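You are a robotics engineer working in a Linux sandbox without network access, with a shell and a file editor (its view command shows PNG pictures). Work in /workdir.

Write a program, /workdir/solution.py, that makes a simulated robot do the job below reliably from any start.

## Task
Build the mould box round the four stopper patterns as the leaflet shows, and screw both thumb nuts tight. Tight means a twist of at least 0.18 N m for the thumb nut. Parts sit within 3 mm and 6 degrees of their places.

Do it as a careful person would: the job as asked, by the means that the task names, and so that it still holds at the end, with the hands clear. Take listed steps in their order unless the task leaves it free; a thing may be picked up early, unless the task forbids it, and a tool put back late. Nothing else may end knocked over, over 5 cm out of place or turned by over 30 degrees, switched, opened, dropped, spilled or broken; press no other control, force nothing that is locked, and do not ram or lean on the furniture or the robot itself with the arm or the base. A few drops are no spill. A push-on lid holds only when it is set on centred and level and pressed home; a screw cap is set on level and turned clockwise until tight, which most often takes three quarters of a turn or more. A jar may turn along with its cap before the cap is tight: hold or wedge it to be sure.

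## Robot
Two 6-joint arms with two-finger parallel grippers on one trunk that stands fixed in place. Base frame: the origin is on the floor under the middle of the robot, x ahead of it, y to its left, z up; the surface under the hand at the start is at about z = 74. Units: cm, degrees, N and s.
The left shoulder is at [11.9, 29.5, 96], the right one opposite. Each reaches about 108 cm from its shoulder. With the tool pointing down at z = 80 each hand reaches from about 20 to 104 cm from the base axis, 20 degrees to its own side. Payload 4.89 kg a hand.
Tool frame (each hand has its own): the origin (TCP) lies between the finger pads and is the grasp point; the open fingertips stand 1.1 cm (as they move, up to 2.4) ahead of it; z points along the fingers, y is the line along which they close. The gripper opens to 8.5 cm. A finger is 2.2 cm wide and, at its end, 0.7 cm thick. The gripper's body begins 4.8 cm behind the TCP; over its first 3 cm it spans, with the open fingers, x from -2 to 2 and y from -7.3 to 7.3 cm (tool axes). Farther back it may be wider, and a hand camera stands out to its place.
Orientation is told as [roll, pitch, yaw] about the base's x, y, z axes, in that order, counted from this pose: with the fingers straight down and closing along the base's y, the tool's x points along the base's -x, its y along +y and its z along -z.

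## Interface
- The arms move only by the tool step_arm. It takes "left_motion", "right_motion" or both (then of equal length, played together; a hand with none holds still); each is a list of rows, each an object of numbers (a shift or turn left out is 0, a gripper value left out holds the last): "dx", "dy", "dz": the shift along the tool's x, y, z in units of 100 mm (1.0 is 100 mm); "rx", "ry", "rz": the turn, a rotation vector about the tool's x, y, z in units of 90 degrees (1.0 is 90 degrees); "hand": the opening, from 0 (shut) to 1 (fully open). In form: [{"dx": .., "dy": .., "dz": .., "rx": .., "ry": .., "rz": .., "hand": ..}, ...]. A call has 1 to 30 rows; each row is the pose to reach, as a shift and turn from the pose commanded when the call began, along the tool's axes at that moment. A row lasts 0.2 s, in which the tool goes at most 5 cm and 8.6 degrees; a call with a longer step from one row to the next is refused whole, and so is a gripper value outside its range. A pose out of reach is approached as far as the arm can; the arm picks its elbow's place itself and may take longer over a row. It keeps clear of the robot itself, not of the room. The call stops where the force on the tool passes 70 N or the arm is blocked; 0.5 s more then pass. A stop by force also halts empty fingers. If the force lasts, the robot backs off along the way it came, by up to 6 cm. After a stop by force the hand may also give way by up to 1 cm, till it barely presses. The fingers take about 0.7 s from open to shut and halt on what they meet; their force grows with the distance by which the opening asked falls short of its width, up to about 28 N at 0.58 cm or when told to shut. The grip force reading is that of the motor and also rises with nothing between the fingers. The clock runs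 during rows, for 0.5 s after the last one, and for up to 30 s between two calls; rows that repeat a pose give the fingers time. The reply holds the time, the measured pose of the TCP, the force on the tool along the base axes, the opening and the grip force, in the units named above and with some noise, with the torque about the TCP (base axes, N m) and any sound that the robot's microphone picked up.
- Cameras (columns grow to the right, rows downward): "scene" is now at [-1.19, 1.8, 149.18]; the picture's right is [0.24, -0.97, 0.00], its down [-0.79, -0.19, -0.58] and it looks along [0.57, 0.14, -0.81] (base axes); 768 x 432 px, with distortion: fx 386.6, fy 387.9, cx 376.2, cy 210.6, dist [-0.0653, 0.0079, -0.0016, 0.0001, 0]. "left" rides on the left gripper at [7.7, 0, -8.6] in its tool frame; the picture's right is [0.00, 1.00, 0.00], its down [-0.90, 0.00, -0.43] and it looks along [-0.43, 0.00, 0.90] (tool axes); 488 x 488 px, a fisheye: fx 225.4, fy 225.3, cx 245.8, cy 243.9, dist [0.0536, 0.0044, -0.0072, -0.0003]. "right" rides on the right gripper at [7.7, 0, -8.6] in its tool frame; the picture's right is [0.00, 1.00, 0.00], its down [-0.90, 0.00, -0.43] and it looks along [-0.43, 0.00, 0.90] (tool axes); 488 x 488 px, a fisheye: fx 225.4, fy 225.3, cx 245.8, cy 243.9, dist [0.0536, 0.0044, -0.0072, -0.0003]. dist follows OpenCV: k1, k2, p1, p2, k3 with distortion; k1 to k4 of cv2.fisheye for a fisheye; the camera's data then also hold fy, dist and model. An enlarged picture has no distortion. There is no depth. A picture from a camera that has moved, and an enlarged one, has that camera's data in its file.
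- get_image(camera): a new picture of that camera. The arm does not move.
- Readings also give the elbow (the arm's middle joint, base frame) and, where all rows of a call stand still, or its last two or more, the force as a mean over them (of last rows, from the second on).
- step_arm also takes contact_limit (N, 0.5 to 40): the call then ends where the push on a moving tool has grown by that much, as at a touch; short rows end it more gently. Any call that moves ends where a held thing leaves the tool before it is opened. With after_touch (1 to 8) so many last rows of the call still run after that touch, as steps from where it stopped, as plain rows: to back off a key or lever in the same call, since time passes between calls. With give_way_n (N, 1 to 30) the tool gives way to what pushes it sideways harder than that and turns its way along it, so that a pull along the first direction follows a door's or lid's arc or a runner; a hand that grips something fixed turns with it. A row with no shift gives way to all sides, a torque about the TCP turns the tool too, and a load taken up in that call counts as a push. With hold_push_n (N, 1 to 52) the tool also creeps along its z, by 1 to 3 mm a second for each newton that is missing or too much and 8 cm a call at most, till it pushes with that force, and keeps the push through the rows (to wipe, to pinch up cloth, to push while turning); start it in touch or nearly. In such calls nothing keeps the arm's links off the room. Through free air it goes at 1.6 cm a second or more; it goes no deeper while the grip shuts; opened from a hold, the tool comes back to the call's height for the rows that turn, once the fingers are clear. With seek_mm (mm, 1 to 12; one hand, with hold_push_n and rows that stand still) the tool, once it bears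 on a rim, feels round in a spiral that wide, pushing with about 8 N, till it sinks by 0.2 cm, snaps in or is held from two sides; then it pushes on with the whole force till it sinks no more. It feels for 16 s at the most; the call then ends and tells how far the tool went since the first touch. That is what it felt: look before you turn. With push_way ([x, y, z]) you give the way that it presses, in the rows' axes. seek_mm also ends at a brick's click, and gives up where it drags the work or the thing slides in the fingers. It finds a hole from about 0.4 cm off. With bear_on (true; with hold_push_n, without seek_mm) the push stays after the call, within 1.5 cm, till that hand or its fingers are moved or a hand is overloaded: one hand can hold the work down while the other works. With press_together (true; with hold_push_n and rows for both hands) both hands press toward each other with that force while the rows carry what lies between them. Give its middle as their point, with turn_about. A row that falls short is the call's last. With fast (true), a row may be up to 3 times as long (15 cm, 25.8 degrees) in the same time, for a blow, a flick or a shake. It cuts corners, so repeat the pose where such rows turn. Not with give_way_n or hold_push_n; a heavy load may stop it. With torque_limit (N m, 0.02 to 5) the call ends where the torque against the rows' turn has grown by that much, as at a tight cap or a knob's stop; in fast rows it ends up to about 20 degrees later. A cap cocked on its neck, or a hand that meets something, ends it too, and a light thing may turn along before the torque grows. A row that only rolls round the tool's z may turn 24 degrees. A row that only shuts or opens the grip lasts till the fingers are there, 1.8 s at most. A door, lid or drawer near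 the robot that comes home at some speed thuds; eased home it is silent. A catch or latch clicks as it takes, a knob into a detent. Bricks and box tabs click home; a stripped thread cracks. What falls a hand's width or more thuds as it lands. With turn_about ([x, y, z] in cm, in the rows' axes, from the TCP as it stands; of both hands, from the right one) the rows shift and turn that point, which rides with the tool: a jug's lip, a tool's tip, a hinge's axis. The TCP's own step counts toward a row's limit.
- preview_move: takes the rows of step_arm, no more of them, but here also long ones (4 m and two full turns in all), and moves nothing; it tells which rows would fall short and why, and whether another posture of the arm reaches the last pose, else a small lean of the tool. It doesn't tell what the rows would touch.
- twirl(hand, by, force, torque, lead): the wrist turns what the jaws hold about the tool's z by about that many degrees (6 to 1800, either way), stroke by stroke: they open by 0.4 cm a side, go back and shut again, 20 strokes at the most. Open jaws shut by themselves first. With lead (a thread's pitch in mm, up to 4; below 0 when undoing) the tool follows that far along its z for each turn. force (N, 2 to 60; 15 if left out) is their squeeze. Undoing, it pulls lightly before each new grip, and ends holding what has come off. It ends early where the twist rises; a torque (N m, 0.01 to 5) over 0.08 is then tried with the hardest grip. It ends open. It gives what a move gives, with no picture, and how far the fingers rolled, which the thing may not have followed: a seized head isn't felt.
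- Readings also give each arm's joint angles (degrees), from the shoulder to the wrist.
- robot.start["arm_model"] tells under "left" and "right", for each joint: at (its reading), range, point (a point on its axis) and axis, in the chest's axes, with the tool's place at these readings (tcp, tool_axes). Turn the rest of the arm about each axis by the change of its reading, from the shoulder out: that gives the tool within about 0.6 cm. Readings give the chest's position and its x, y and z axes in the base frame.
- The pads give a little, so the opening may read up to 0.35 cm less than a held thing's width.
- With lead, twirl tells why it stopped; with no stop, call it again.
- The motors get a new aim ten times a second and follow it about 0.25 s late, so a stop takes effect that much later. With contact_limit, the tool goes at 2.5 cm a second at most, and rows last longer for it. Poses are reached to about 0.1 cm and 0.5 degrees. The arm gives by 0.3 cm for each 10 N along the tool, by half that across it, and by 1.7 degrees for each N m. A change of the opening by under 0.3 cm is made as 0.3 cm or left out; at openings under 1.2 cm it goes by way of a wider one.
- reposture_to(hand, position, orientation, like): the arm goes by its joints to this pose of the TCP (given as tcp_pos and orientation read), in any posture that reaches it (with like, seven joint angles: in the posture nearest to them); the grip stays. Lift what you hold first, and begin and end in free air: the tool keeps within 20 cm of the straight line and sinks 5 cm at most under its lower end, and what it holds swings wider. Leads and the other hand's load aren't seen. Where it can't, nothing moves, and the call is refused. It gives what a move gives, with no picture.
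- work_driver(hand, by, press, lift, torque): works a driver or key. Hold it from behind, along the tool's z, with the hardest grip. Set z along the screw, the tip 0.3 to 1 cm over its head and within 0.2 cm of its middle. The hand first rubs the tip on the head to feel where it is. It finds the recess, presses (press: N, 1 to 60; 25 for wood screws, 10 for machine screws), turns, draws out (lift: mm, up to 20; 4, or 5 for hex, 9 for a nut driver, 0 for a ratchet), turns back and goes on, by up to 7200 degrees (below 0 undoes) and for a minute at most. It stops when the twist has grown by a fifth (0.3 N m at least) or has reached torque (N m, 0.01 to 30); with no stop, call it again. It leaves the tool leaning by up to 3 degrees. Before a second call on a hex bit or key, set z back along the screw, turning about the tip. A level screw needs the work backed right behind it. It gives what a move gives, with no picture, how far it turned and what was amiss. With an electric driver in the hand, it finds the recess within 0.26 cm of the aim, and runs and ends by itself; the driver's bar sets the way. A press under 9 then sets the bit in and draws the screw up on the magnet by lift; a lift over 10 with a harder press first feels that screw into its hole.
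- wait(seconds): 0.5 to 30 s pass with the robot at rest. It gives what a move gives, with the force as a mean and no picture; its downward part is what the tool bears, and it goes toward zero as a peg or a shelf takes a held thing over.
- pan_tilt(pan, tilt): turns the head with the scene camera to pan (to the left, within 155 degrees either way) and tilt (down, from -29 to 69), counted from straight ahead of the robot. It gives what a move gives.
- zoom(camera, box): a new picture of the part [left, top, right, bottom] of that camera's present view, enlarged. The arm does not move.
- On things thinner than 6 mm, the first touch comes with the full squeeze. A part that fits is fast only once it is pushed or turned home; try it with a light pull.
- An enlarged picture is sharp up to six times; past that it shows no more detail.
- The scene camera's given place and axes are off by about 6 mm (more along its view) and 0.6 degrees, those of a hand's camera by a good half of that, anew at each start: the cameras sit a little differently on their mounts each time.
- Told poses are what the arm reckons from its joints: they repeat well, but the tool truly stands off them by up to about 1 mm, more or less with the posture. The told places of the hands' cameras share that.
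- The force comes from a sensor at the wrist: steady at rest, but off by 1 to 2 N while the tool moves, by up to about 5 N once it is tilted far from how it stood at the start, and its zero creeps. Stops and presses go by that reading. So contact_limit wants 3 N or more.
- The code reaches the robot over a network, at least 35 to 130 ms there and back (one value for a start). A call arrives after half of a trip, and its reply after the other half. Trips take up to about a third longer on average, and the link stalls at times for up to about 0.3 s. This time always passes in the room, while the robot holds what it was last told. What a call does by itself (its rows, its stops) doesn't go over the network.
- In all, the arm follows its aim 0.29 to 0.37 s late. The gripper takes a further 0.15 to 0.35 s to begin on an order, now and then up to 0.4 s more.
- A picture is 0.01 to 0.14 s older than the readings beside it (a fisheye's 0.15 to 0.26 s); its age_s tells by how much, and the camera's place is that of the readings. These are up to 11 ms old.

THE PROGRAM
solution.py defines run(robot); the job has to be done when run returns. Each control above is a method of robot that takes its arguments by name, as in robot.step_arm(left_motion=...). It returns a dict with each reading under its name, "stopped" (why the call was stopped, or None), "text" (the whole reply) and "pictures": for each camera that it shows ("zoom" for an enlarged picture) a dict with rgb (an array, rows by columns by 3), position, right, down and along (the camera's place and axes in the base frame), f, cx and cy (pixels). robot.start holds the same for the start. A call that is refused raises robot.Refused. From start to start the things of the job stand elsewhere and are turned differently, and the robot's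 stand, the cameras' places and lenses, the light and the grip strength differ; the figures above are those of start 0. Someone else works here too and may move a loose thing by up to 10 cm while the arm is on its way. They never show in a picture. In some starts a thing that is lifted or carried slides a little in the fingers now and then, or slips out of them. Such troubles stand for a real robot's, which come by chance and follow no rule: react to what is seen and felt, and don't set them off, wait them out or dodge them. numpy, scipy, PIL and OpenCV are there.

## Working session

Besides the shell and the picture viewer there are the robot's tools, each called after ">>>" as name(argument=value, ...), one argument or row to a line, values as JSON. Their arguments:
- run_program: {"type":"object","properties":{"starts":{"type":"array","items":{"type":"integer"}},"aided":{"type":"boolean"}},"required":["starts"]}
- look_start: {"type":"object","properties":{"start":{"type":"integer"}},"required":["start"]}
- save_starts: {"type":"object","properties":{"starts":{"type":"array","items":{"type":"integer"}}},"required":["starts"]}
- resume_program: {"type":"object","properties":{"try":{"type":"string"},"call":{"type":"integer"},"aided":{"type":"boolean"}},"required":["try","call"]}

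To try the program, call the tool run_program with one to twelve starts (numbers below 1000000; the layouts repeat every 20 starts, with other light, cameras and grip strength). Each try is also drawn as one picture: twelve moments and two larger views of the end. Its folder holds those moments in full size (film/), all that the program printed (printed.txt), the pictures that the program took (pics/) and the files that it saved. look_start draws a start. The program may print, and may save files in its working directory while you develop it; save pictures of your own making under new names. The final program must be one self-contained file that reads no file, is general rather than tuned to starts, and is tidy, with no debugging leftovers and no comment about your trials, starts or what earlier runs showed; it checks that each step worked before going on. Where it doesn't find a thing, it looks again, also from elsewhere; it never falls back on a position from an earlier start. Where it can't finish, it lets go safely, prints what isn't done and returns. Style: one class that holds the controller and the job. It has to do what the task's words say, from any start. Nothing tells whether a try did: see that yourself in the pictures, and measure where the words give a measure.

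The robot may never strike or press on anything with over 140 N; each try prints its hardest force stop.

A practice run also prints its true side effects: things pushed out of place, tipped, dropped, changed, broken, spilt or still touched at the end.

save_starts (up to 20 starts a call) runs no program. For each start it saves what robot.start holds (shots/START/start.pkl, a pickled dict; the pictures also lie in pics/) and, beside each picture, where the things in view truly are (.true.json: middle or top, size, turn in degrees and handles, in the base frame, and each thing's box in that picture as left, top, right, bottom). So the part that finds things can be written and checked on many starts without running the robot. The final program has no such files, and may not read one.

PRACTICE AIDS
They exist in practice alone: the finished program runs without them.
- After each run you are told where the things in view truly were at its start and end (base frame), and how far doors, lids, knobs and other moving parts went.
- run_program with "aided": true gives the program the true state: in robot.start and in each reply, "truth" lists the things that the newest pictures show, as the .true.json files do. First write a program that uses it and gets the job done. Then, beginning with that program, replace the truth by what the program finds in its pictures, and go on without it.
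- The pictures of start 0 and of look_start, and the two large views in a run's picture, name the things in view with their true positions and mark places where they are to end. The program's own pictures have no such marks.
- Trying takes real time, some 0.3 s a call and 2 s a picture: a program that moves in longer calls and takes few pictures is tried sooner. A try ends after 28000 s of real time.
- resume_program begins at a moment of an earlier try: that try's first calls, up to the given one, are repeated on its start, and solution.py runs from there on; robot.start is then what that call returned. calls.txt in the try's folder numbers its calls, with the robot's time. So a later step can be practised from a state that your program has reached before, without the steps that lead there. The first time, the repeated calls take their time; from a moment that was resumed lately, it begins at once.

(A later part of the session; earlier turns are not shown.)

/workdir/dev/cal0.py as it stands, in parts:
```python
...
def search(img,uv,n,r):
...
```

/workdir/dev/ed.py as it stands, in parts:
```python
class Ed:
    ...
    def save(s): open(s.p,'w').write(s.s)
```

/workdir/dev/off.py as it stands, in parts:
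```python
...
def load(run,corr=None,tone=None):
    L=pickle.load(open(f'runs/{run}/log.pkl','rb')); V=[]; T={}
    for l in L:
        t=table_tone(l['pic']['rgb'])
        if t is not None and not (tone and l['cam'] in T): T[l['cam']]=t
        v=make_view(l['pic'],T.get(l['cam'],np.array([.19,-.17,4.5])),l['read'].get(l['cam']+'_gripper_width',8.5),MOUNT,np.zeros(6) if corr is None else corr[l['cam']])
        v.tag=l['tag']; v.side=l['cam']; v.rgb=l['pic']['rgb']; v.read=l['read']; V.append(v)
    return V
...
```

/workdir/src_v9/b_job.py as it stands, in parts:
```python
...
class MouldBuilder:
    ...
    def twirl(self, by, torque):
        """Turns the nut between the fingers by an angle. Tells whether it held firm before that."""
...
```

View /workdir/view/b.png

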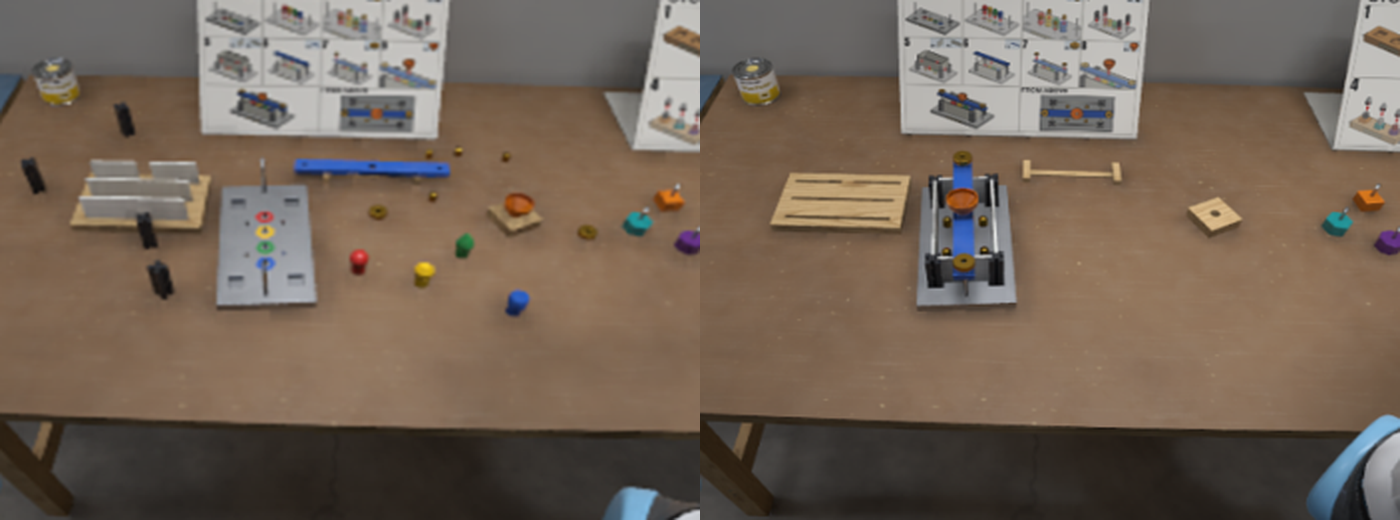

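View /workdir/view/s0.png

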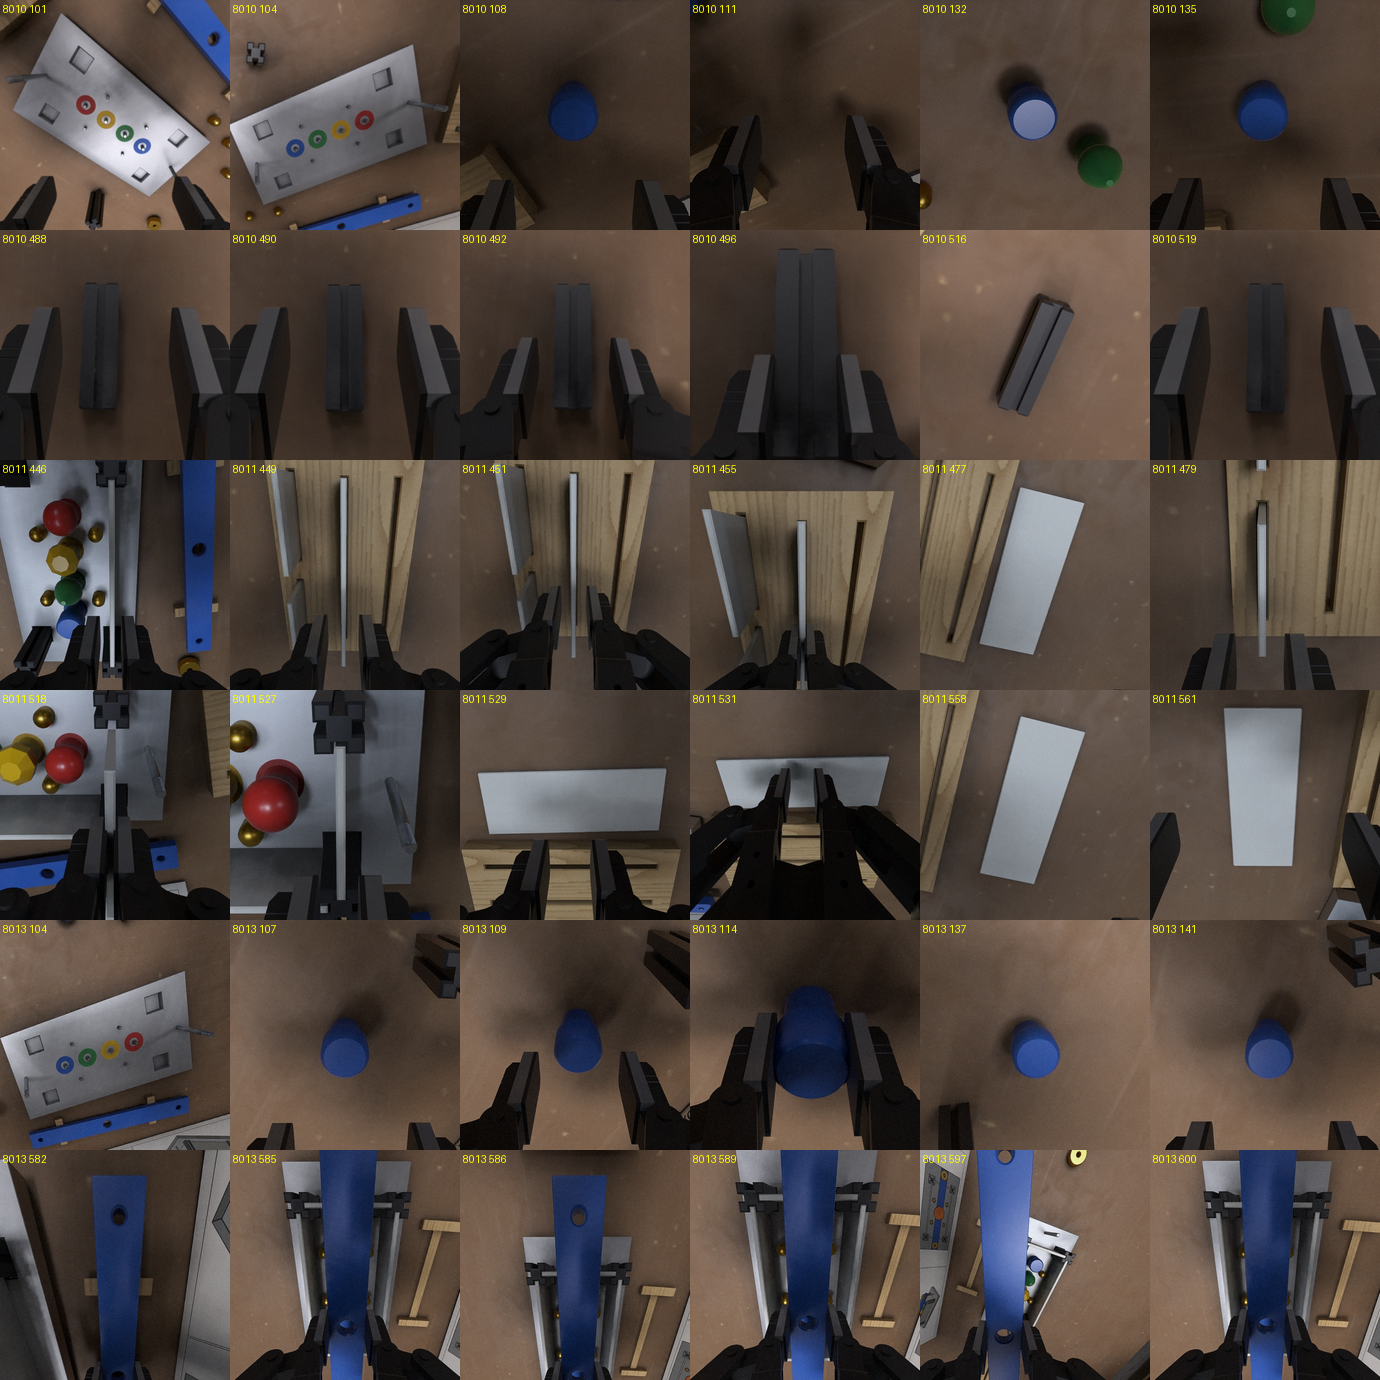

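View /workdir/view/s1.png

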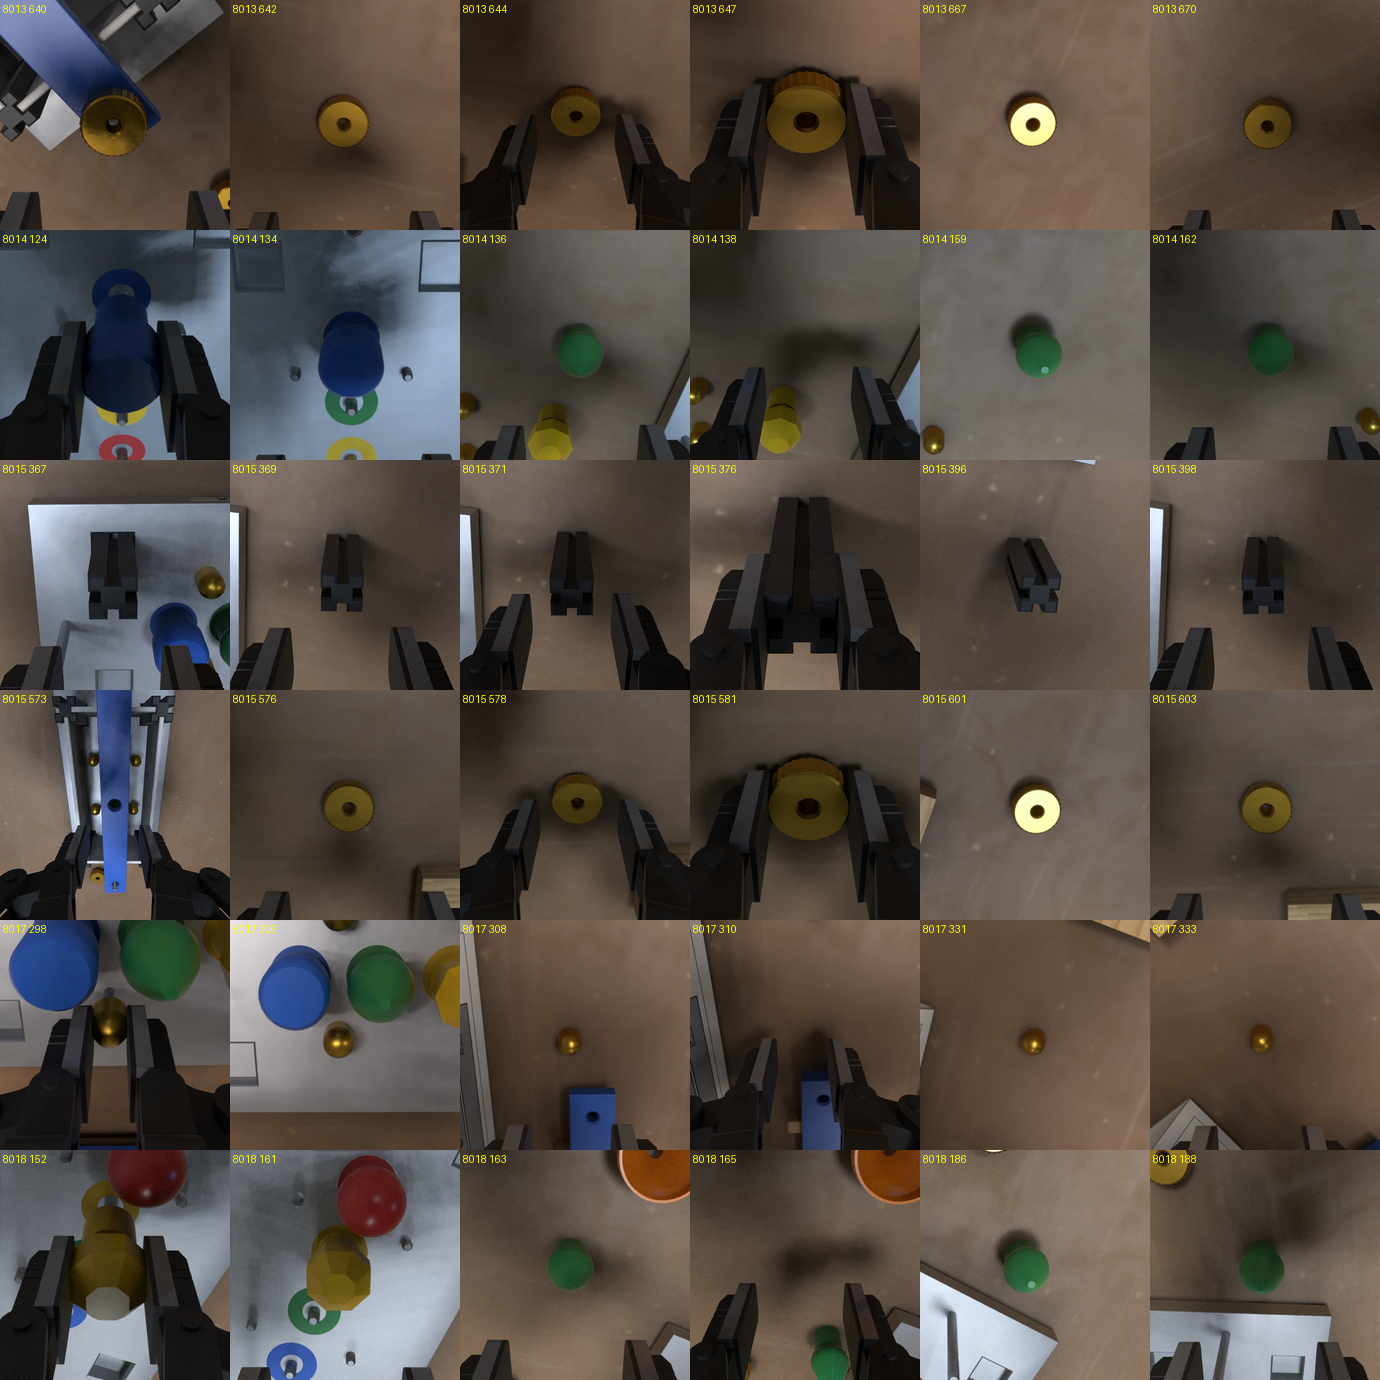

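View /workdir/view/s2.png

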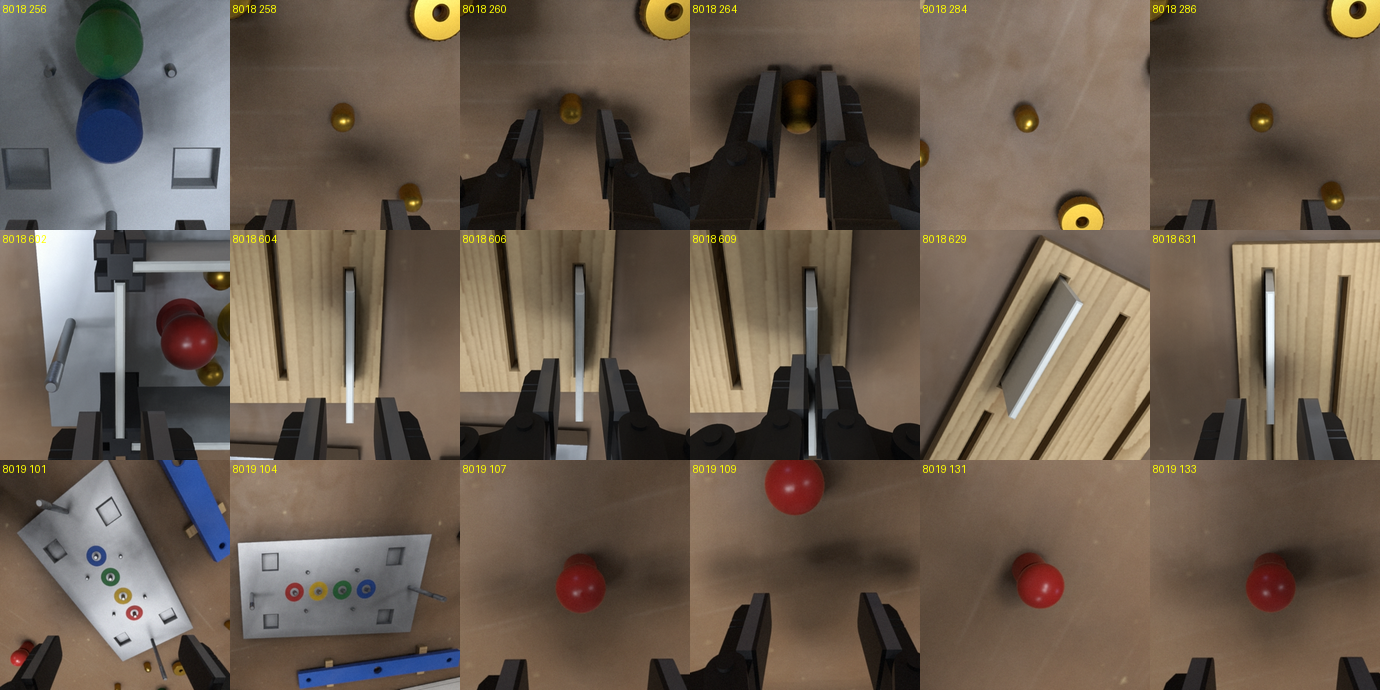

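```bash
cd /workdir && python - <<'EOF'
import glob,json
from PIL import Image,ImageDraw
z=[p for p in sorted(glob.glob('runs/031_start8010/pics/*_zoom.png')) if 455<=int(p.split('/')[-1][:3])<=492]
z+=[p for p in sorted(glob.glob('runs/031_start8015/pics/*_zoom.png')) if 638<=int(p.split('/')[-1][:3])<=690]
S=230; W=Image.new('RGB',(6*S,S*((len(z)+5)//6)))
for i,p in enumerate(z):
    a=Image.open(p).convert('RGB').resize((S,S),Image.LANCZOS); ImageDraw.Draw(a).text((3,3),p[14:18]+' '+p.split('/')[-1][:3],fill=(255,255,0)); W.paste(a,(i%6*S,i//6*S))
W.save('view/a.png'); print(len(z))
EOF
sed -n '592,618p' runs/031_start8015/calls.txt | paste - - - -
grep -h -A1 "twirl 1800 0.26" runs/029_start3016/log.txt | cut -c1-420 | head -12
cat > solution.py <<'EOF'
def run(robot):
    side = min(("left", "right"), key=lambda s: robot.start[f"{s}_tcp_pos"][2])
    print(side, robot.start[f"{side}_tcp_pos"], robot.start[f"{side}_gripper_width"])
    by = 1800
    for _ in range(5):
        reply = robot.twirl(hand=side, by=by, force=15, torque=0.26, lead=1.0)
        print(by, "STOP", reply["stopped"], "| rolled", reply["fingers rolled"], reply[f"{side}_tcp_pos"], reply["time"])
        print([l for l in reply["text"].splitlines() if "sound" in l or "heard" in l])
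        by = 1800 if reply["stopped"] else max(by - max(float(reply["fingers rolled"]), 200), 60)
EOF
```

```text
24
592 1321.4 s twirl	593 1323.3 s step_arm	594 1325.2 s step_arm	595 1325.3 s zoom
596 1330.3 s step_arm	597 1332.0 s step_arm	598 1332.1 s zoom	599 1333.4 s step_arm
600 1336.1 s step_arm	601 1375.5 s twirl	602 1377.5 s step_arm	603 1380.7 s step_arm
604 1380.7 s zoom	605 1382.3 s step_arm	606 1384.8 s step_arm	607 1413.3 s twirl
608 1415.3 s step_arm	609 1418.7 s step_arm	610 1418.7 s zoom	611 1420.1 s step_arm
612 1422.6 s step_arm	613 1490.0 s twirl	614 1560.9 s twirl	615 1573.3 s twirl
616 1575.2 s step_arm	617 1579.1 s step_arm	618 1584.4 s step_arm	
   . 592 l t1379 n0 twirl 1800 0.26 [75.8,7.81,85.6] [0.1,0.,-50.2] e [-0.04,0.01,-0.02] F [0.8,0.2,-0.1] M [-0.02,0.12,-0.01] w 4.24 0.10 STOP the twist at the wrist rose to the torque asked for rolled 237.0
   . 593 l t1381 n6  [75.79,7.79,88.6] [0.1,0.,-50.2] e [-0.01,-0.02,0.] F [1.,0.2,-0.5] M [-0.03,0.15,-0.03] w 4.24 0.10  
--
   . 600 l t1417 n0 twirl 1800 0.26 [53.45,5.95,85.64] [0.,-0.1,-60.3] e [-0.04,-0.04,-0.01] F [0.9,0.3,0.2] M [-0.04,0.15,0.] w 4.16 0.10 STOP the twist at the wrist rose to the torque asked for rolled 170.0
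   . 601 l t1419 n6  [53.43,5.97,88.59] [0.,-0.1,-60.3] e [-0.02,0.02,-0.05] F [1.,0.,-0.9] M [-0.02,0.16,-0.02] w 4.16 0.00  
--
   . 608 l t1443 n0 twirl 1800 0.26 [75.76,7.82,85.63] [0.1,0.,6.] e [-0.02,-0.06,-0.01] F [0.7,0.5,0.1] M [-0.08,0.12,0.] w 4.16 0.00 STOP the twist at the wrist rose to the torque asked for rolled 27.0
   . 609 l t1445 n6  [75.74,7.81,88.63] [0.1,0.,6.] e [-0.02,-0.,0.] F [0.8,0.2,-0.7] M [-0.04,0.12,-0.02] w 4.16 0.00  
```

View /workdir/view/a.png

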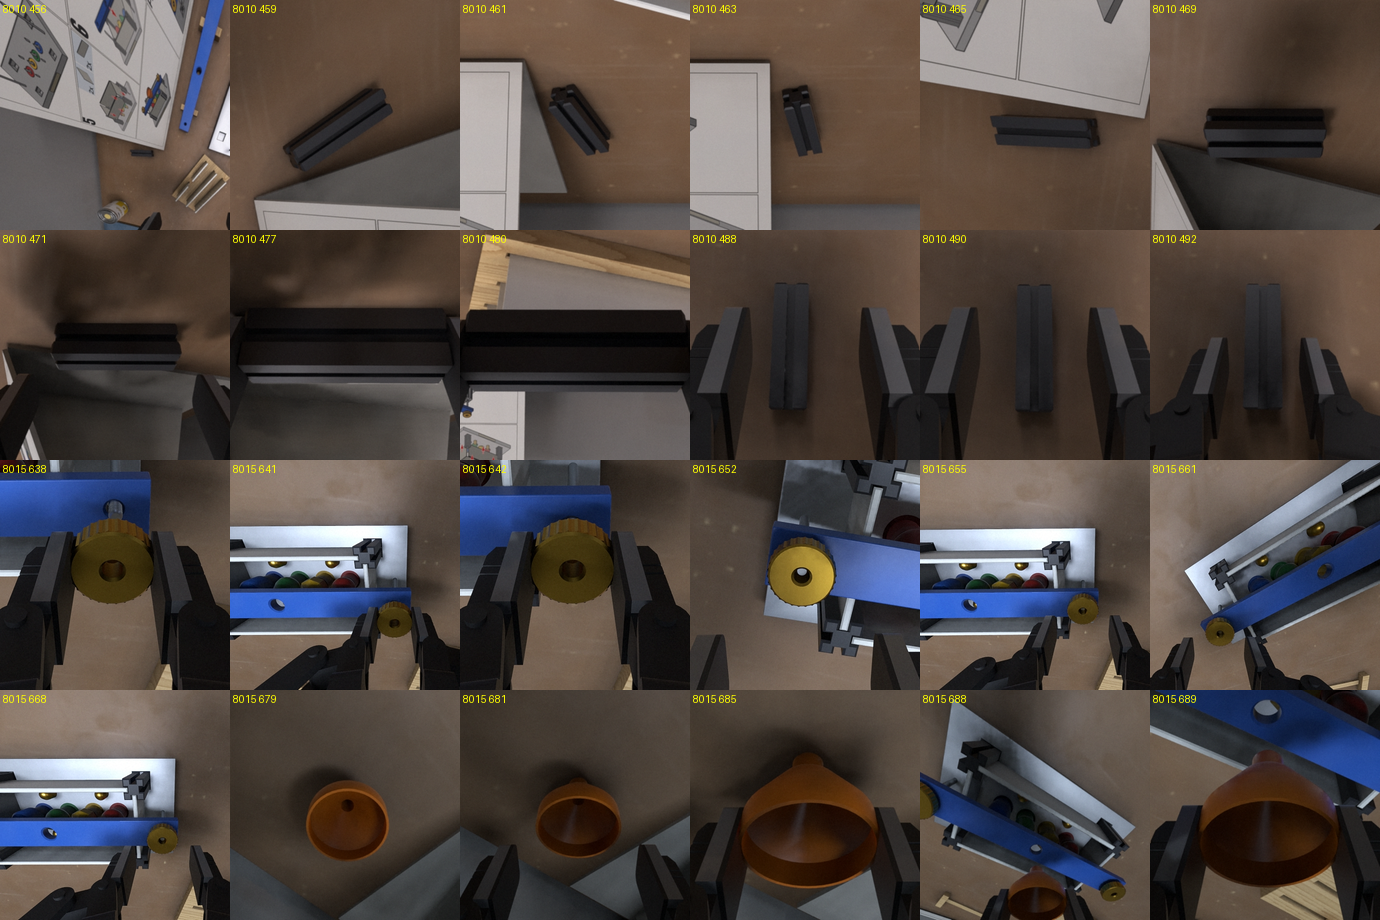

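>>> resume_program(
  try="031_start8015",
  call=612,
)

```text
start 8015: the program ran to its end; ended at 1736 s after 5 calls; force stops 0; side effects: none; picture: runs/032_start8015/film.png
truly, at the start (base frame, cm): mould box base middle [49.6, 12.5, 78.8], turned -83.0 degrees; ball stopper pattern middle [62.9, 9.0, 76.2], turned 175.0 degrees; faceted stopper pattern middle [71.6, -4.2, 76.2], turned 123.0 degrees; pointed stopper pattern middle [63.9, -21.1, 76.5], turned 72.0 degrees; drum stopper pattern middle [54.8, -33.2, 76.0], turned 87.0 degrees; locating dome middle [37.4, -16.1, 74.9], turned -151.0 degrees; locating dome middle [49.2, -22.2, 74.9], turned 46.0 degrees; locating dome middle [44.8, -12.9, 74.9], turned -8.0 degrees; locating dome middle [68.1, 4.9, 74.9], turned 51.0 degrees; corner post middle [91.9, 49.6, 77.5], turned 89.0 degrees; corner post middle [78.7, 45.5, 77.5], turned 122.0 degrees; corner post middle [42.3, 30.7, 77.5], turned -166.0 degrees; corner post middle [69.7, 22.2, 77.5], turned 171.0 degrees; long wall middle [63.1, 40.4, 77.5], turned -98.0 degrees; long wall middle [67.4, 39.8, 77.5], turned -98.0 degrees; short wall middle [72.4, 43.9, 77.5], turned -98.0 degrees
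truly, at the end (base frame, cm): mould box base middle [49.4, 12.6, 78.8], turned -82.0 degrees; ball stopper pattern middle [48.7, 17.7, 78.0], turned 108.0 degrees; faceted stopper pattern middle [49.2, 14.3, 78.0], turned 98.0 degrees; pointed stopper pattern middle [49.6, 10.9, 78.3], turned -175.0 degrees; drum stopper pattern middle [50.1, 7.5, 77.8], turned -146.0 degrees; locating dome middle [51.6, 16.3, 76.7], turned 39.0 degrees; locating dome middle [47.1, 8.9, 76.7], turned 45.0 degrees; locating dome middle [46.3, 15.6, 76.7], turned 73.0 degrees; corner post middle [52.4, 21.6, 78.3], turned 98.0 degrees; corner post middle [46.4, 3.7, 78.3], turned 98.0 degrees; corner post middle [54.7, 4.7, 78.3], turned -172.0 degrees; corner post middle [44.1, 20.5, 78.3], turned -172.0 degrees; long wall middle [45.3, 12.1, 78.8], turned 98.0 degrees; long wall middle [53.6, 13.2, 78.8], turned 98.0 degrees; short wall middle [50.6, 4.2, 78.8], turned -173.0 degrees; short wall middle [48.2, 21.1, 78.8], turned -173.0 degrees
left [48.08, 23.62, 85.64] 4.23
1800 STOP None | rolled 701.0 [48.11, 23.67, 85.56] 1488.2
[]
1099.0 STOP the twist at the wrist rose to the torque asked for | rolled 28.0 [48.06, 23.69, 85.57] 1511.7
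[]
1800 STOP None | rolled 807.0 [47.97, 23.7, 85.58] 1590.7
[]
993.0 STOP the twist at the wrist rose to the torque asked for | rolled 631.0 [47.93, 23.72, 85.56] 1667.1
[]
1800 STOP None | rolled 777.0 [47.93, 23.74, 85.57] 1735.7
[]
```

```bash
cd /workdir && cat > solution.py <<'EOF'
import numpy as np
from PIL import Image
def run(robot):
    s = "left"
    def shot(name):
        Image.fromarray(robot.zoom(camera=s, box=[205, 270, 287, 352])["pictures"]["zoom"]["rgb"]).save(name + ".png")
    def move(*rows):
        return robot.step_arm(left_motion=list(rows))
    def gauge():
        r = move({"hand": 0}, {}, {}, {}, {})
        zero, yaw, out = r["left_moment"][2], r["left_orientation"][2], []
        print("grip", r["left_gripper_width"], r["left_gripper_force"], "zero", zero)
        for i in range(8):
            r = move({"rz": 1 / 90}, {"rz": 1 / 90}, {"rz": 1 / 90})
            out.append((round(r["left_orientation"][2] - yaw, 1), round(r["left_moment"][2] - zero, 3)))
            if abs(out[-1][1]) > 0.24:
                break
        print("turn, twist:", out)
        move({"hand": 0.5}, {}, {}, {})
        move({"rz": -len(out) / 90}, {"rz": -len(out) / 90})
    shot("a0")
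    gauge()
    shot("a1")
    r = robot.twirl(hand=s, by=400, force=15, torque=0.26, lead=1.0)
    print(r["stopped"], r["fingers rolled"], r["left_tcp_pos"], r["left_orientation"]); print(r["text"][:700])
    shot("a2")
    gauge()
EOF
```

```text
(no output)
```

>>> resume_program(
  try="031_start8015",
  call=612,
)

```text
start 8015: the program ran to its end; ended at 1483 s after 21 calls; force stops 0; side effects: none; picture: runs/033_start8015/film.png
truly, at the start (base frame, cm): mould box base middle [49.6, 12.5, 78.8], turned -83.0 degrees; ball stopper pattern middle [62.9, 9.0, 76.2], turned 175.0 degrees; faceted stopper pattern middle [71.6, -4.2, 76.2], turned 123.0 degrees; pointed stopper pattern middle [63.9, -21.1, 76.5], turned 72.0 degrees; drum stopper pattern middle [54.8, -33.2, 76.0], turned 87.0 degrees; locating dome middle [37.4, -16.1, 74.9], turned -151.0 degrees; locating dome middle [49.2, -22.2, 74.9], turned 46.0 degrees; locating dome middle [44.8, -12.9, 74.9], turned -8.0 degrees; locating dome middle [68.1, 4.9, 74.9], turned 51.0 degrees; corner post middle [91.9, 49.6, 77.5], turned 89.0 degrees; corner post middle [78.7, 45.5, 77.5], turned 122.0 degrees; corner post middle [42.3, 30.7, 77.5], turned -166.0 degrees; corner post middle [69.7, 22.2, 77.5], turned 171.0 degrees; long wall middle [63.1, 40.4, 77.5], turned -98.0 degrees; long wall middle [67.4, 39.8, 77.5], turned -98.0 degrees; short wall middle [72.4, 43.9, 77.5], turned -98.0 degrees
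truly, at the end (base frame, cm): mould box base middle [49.5, 12.5, 78.8], turned -83.0 degrees; ball stopper pattern middle [48.8, 17.7, 78.0], turned 108.0 degrees; faceted stopper pattern middle [49.3, 14.3, 78.0], turned 97.0 degrees; pointed stopper pattern middle [49.7, 10.9, 78.3], turned -175.0 degrees; drum stopper pattern middle [50.1, 7.4, 77.8], turned -146.0 degrees; locating dome middle [47.2, 8.8, 76.7], turned 45.0 degrees; locating dome middle [46.4, 15.6, 76.7], turned 73.0 degrees; corner post middle [52.6, 21.5, 78.3], turned 97.0 degrees; corner post middle [46.4, 3.6, 78.3], turned 97.0 degrees; corner post middle [54.7, 4.6, 78.3], turned -173.0 degrees; corner post middle [44.3, 20.4, 78.3], turned -173.0 degrees; long wall middle [45.4, 12.0, 78.8], turned 97.0 degrees; long wall middle [53.7, 13.1, 78.8], turned 97.0 degrees; short wall middle [50.6, 4.1, 78.8], turned -173.0 degrees; short wall middle [48.4, 21.0, 78.8], turned -173.0 degrees; clamp bar middle [49.4, 12.5, 82.3], turned -83.0 degrees
grip 2.75 19.8 zero -0.01
turn, twist: [(-0.9, 0.0), (-1.8, 0.07), (-2.9, -0.01), (-4.0, 0.02), (-5.1, -0.02), (-5.8, 0.06), (-6.8, 0.04), (-7.5, 0.12)]
None 400.0 [48.09, 23.64, 85.67] [-0.2, -0.1, -32.2]
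time: 1473.7
left_tcp_pos: [48.09, 23.64, 85.67]
left_orientation: [-0.2, -0.1, -32.2]
left_ft_force: [-1.2, -0.1, 0.1]
left_mean force: [-1.2, -0.12, 0.11]
left_moment: [-0.01, -0.18, -0.03]
left_gripper_width: 4.23
left_gripper_force: 0.1
left_joint angles: [6.5, 8.9, 0.0, 127.0, 135.9, 89.8, -25.7]
left_elbow: [12.4, 40.59, 138.0]
right_tcp_pos: [41.92, -62.01, 107.87]
right_orientation: [0.1, -0.3, 0.1]
right_ft_force: [0.8, 0.1, 0.1]
right_mean force: [0.93, -0.08, 0.12]
right_moment: [-0.01, 0.14, -0.01]
right_gripper_width: 4.15
right_gripper_force: 0.1
right_joint angles: [-48.3, -13.7, 0.0, 111.4, 97.9, 89.7, -48.4]
right_elbow: [-0.19, -34.0, 137.31]
chest position: [-0.0, 0.0, 96.
grip 2.73 19.5 zero -0.05
turn, twist: [(-0.6, 0.23), (-1.3, 0.24), (-2.4, 0.27)]
```

```bash
cd /workdir && cp final_v9.py solution.py; echo; grep -h "twirl 1800 0.26\|twirl [0-9]* 0.26" runs/0[12]*_*/log.txt | sed -E 's/.*twirl ([0-9]+) 0.26.* w [0-9.]+ [0-9.]+ //; s/rolled ([0-9]+).*//' | sort | uniq -c | sort -rn | head -20; ls runs/033_start8015; python - <<'EOF'
from PIL import Image
W=Image.new('RGB',(1464,488))
for i in range(3): W.paste(Image.open(f'runs/033_start8015/a{i}.png').convert('RGB').resize((488,488)),(488*i,0))
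W.save('view/a.png')
EOF
```

```text
    210 STOP the twist at the wrist rose to the torque asked for 
     14  
      3 STOP it turns too hard, or the strokes slip, at about 0.23 N m 
      1 STOP it turns too hard, or the strokes slip, at about 0.22 N m 
      1 STOP it turns too hard, or the strokes slip, at about 0.18 N m 
a0.png
a1.png
a2.png
calls.txt
film
film.png
pics
printed.txt
solution.py
```

View /workdir/view/a.png

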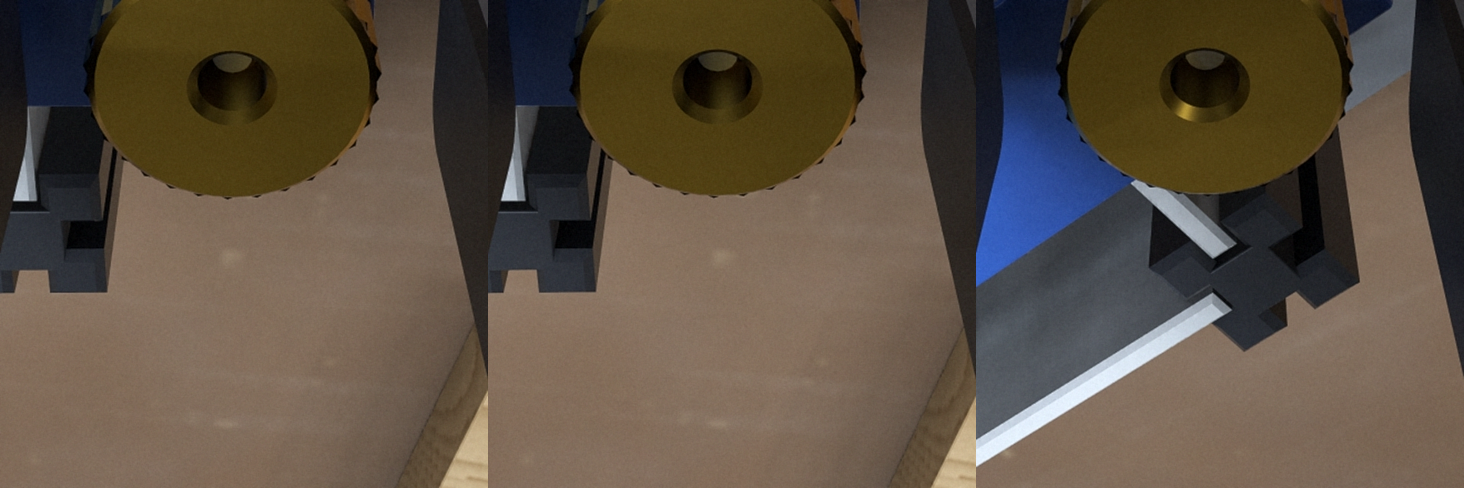

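```bash
cd /workdir && python - <<'EOF'
import glob,re,numpy as np
rows=[]
for p in sorted(glob.glob('runs/0[012]*_*/log.txt')):
    L=open(p).read().splitlines()
    tw=[l for l in L if re.search(r'twirl \d+ 0\.2',l)]
    if not tw: continue
    F={s:[float(m[2]) for l in L if (m:=re.search(r'\. \d+ (%s) t.* w 2\.\d+ ([\d.]+)'%s,l)) and float(m[2])>10] for s in 'lr'}
    side=''.join(sorted({l.split()[2] for l in tw}))
    out=[]
    for l in tw:
        r=re.search(r'rolled ([\d.]+)',l); t=re.search(r'twirl \d+ ([\d.]+)',l)[1]; sl=re.search(r'about ([\d.]+)',l)
        out.append(('T' if 'asked for' in l else 'S'+sl[1] if sl else '-' if 'STOP' not in l else '?')+':%d'%float(r[1]))
    rows.append((min(np.median(F[s]) for s in side if F[s]),p.split('/')[1],side,t,{s:round(float(np.median(F[s])),1) for s in 'lr' if F[s]},' '.join(out)))
rows.sort()
print(len(rows),np.percentile([r[0] for r in rows],[0,5,25,50,75,100]))
for r in rows[:28]+[r for r in rows[28:] if '-' in r[5] or 'S' in r[5]]: print(*r[1:])
EOF
grep -h "twirl" runs/029_start3016/log.txt | cut -c1-260 | head -4
```

```text
   . 559 r t1096 n0 twirl 1850 0.06 [53.35,6.09,86.11] [0.5,-0.8,-115.1] e [-0.05,0.1,-0.06] F [-0.5,-0.2,-0.4] M [0.01,-0.06,-0.04] w 4.16 0.00  rolled 930.0
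   . 560 r t1164 n0 twirl 920 0.06 [53.37,6.13,85.95] [0.6,-0.4,-114.2] e [0.02,0.04,-0.16] F [-0.4,-0.5,-0.2] M [0.06,-0.05,0.01] w 4.16 0.00  rolled 900.0
twirled: left 0.31
   . 582 r t1265 n0 twirl 1850 0.06 [75.62,7.93,85.69] [0.6,0.2,-125.1] e [-0.03,-0.09,-0.27] F [-0.5,0.1,-0.1] M [-0.02,-0.07,-0.01] w 4.12 0.20  rolled 940.0Traceback (most recent call last):
  File "<stdin>", line 13, in <module>
ValueError: min() iterable argument is empty
```

```bash
cd /workdir && cat > dev/grips.py <<'EOF'
import glob,re,numpy as np
rows=[]
for p in sorted(glob.glob('runs/0[012]*_*/log.txt')):
    L=open(p).read().splitlines()
    tw=[l for l in L if re.search(r'twirl \d+ 0\.2',l)]
    F={s:[float(m[2]) for l in L if (m:=re.search(r'\. \d+ (%s) t.* w 2\.\d+ ([\d.]+)'%s,l)) and float(m[2])>10] for s in 'lr'}
    if not tw or not (F['l'] or F['r']): continue
    side=''.join(sorted({l.split()[2] for l in tw}))
    out=[]
    for l in tw:
        r=re.search(r'rolled ([\d.]+)',l); t=re.search(r'twirl \d+ ([\d.]+)',l)[1]; sl=re.search(r'about ([\d.]+)',l)
        out.append(('T' if 'asked for' in l else 'S'+sl[1] if sl else '-' if 'STOP' not in l else '?')+':%d'%float(r[1]))
    rows.append((np.median(F['l']+F['r']),p.split('/')[1],side,t,{s:round(float(np.median(F[s])),1) for s in 'lr' if F[s]},' '.join(out)))
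rows.sort()
print(len(rows),np.percentile([r[0] for r in rows],[0,5,25,50,75,100]))
for r in rows[:28]+[r for r in rows[28:] if '-' in r[5] or 'S' in r[5]]: print(*r[1:])
EOF
python dev/grips.py
```

```text
70 [20.8    21.2275 24.8    31.3    35.9    44.8   ]
012_start5 r 0.26 {'l': 20.8, 'r': 20.8} S0.23:160 T:7 T:46 T:171
014_start5 r 0.26 {'l': 20.9, 'r': 20.8} T:272 T:329 T:166
016_start50 l 0.26 {'l': 20.8, 'r': 20.8} -:558 T:457 S0.18:152 T:0 T:178 T:34
018_start50 l 0.26 {'l': 20.7, 'r': 20.8} T:368 T:252 -:476 -:372 -:940 -:567 T:34 T:447 -:691 T:211
029_start6009 l 0.26 {'l': 21.7, 'r': 21.8} T:258 T:383 T:266
016_start59 l 0.26 {'l': 21.9, 'r': 21.8} T:263 T:361 T:116
028_start5075 l 0.26 {'l': 21.8, 'r': 21.9} T:385 T:198 T:0
016_start54 r 0.26 {'l': 21.6, 'r': 21.9} T:267 S0.23:162 T:16
019_start2010 l 0.26 {'l': 22.8, 'r': 22.8} T:369 -:544 T:34 -:296 -:394 T:549
022_start3013 l 0.26 {'l': 22.8, 'r': 22.8} T:364 T:227 T:28
029_start5026 l 0.26 {'l': 22.8, 'r': 22.7} T:355 T:195 T:1
013_start3 l 0.26 {'l': 23.8, 'r': 23.9} T:185 -:1050 T:312 T:16
014_start3 l 0.26 {'l': 23.8, 'r': 23.6} T:365 S0.22:178 T:1
019_start2007 l 0.26 {'l': 23.8, 'r': 23.7} T:282 T:305 T:188
029_start6001 l 0.26 {'l': 23.9, 'r': 23.9} T:379 T:211 T:1
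013_start11 l 0.26 {'l': 24.8, 'r': 24.9} T:216 T:230 T:0
022_start3014 r 0.26 {'l': 24.8, 'r': 24.8} T:396 T:202 T:410
022_start3022 r 0.26 {'l': 24.8, 'r': 24.8} T:362 T:197 T:1
029_start6002 r 0.26 {'l': 24.7, 'r': 24.8} T:361 T:248 T:8
013_start12 r 0.26 {'l': 25.8, 'r': 25.8} T:179 -:1040 T:500 T:0
020_start2014 r 0.26 {'l': 25.8, 'r': 25.8} T:365 S0.23:186 T:71
022_start3020 l 0.26 {'l': 25.8, 'r': 25.9} T:363 T:189 T:16
029_start3016 l 0.26 {'r': 25.8} T:237 T:170 T:27
028_start5074 r 0.26 {'l': 26.6, 'r': 26.8} T:262 T:200 T:19
014_start0 l 0.26 {'l': 27.7, 'r': 28.0} T:428 T:177 -:455 T:1
028_start5017 l 0.26 {'l': 27.8, 'r': 27.5} T:247 T:181 T:8
016_start52 r 0.26 {'l': 28.7, 'r': 28.7} T:385 T:166 T:0
019_start2000 l 0.26 {'l': 28.7, 'r': 28.6} T:260 T:177 T:9
013_start14 r 0.26 {'l': 32.8, 'r': 32.7} T:214 -:1060 T:467 T:16
013_start16 l 0.26 {'l': 36.8, 'r': 36.8} T:187 -:1050 T:478 T:0
```

```bash
cd /workdir && cat > dev/searches2.py <<'EOF'
import sys,glob,json,numpy as np
from PIL import Image,ImageDraw
for d in sorted(sum((glob.glob(f'runs/{a}_*') for a in sys.argv[1:]),[])):
    z=sorted(glob.glob(d+'/pics/*_zoom.json'),key=lambda p:int(p.split('/')[-1].split('_')[0]))
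    J=[json.load(open(p)) for p in z]
    hit=[abs(j['position'][2]-109.55)<.35 and abs(abs(j['right'][0])-.94)<.12 and j['right'][1]<.05 for j in J]
    rounds=[i for i in range(40,len(J)-3) if hit[i] and hit[i+3] and not hit[i+1] and not hit[i+2]]
    first=[i for i in rounds if i-4 not in rounds]
    print(d,[(z[i].split('/')[-1][:3],sum(1 for k in range(6) if all(i+4*m in rounds for m in range(k+1)))) for i in first])
EOF
python dev/searches2.py 030 031
python - <<'EOF'
import glob,json
from PIL import Image,ImageDraw
z=[p for p in sorted(glob.glob('/workdir/runs/031_start8010/pics/*_zoom.png')) if 425<=int(p.split('/')[-1][:3])<=457]
S=230; W=Image.new('RGB',(6*S,S*((len(z)+5)//6)))
for i,p in enumerate(z):
    a=Image.open(p).convert('RGB').resize((S,S),Image.LANCZOS); ImageDraw.Draw(a).text((3,3),p.split('/')[-1][:3],fill=(255,255,0)); W.paste(a,(i%6*S,i//6*S))
W.save('/workdir/view/a.png')
EOF
cat > solution.py <<'EOF'
import numpy as np
def run(robot):
    truth = robot.get_image(camera="left").get("truth", [])
    print([t for t in truth if "nut" in str(t.get("name"))])
    for force, torque in ((15, 0.26), (15, 0.23), (25, 0.26), (25, 0.23)):
        out = []
        for trial in range(5):
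            robot.step_arm(left_motion=[{"rz": 7 / 90, "hand": 0.5}, {"rz": 7 / 90}])
            r = robot.twirl(hand="left", by=200, force=force, torque=torque, lead=1.0)
            out.append((r["stopped"] and r["stopped"][-22:], r["fingers rolled"]))
        print(force, torque, out, r["left_tcp_pos"], r["left_orientation"], r["time"])
    truth = robot.get_image(camera="left").get("truth", [])
    print([t for t in truth if "nut" in str(t.get("name"))])
EOF
```

```text
runs/030_start8000 [('429', 2)]
runs/030_start8001 [('299', 2)]
runs/030_start8002 [('120', 2), ('684', 2)]
runs/030_start8003 [('274', 2), ('585', 2)]
runs/030_start8004 []
runs/030_start8005 [('195', 2), ('446', 2)]
runs/030_start8006 []
runs/030_start8007 []
runs/030_start8008 []
runs/030_start8009 [('400', 2), ('446', 2)]
runs/031_start8010 [('114', 2), ('450', 2), ('500', 2)]
runs/031_start8011 [('461', 2), ('542', 2)]
runs/031_start8012 []
runs/031_start8013 [('119', 2), ('591', 1), ('651', 2)]
runs/031_start8014 [('142', 2)]
runs/031_start8015 [('380', 2), ('585', 2)]
runs/031_start8016 [('298', 2)]
runs/031_start8017 [('315', 2)]
runs/031_start8018 [('169', 2), ('268', 2), ('613', 2)]
runs/031_start8019 [('113', 2)]
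```

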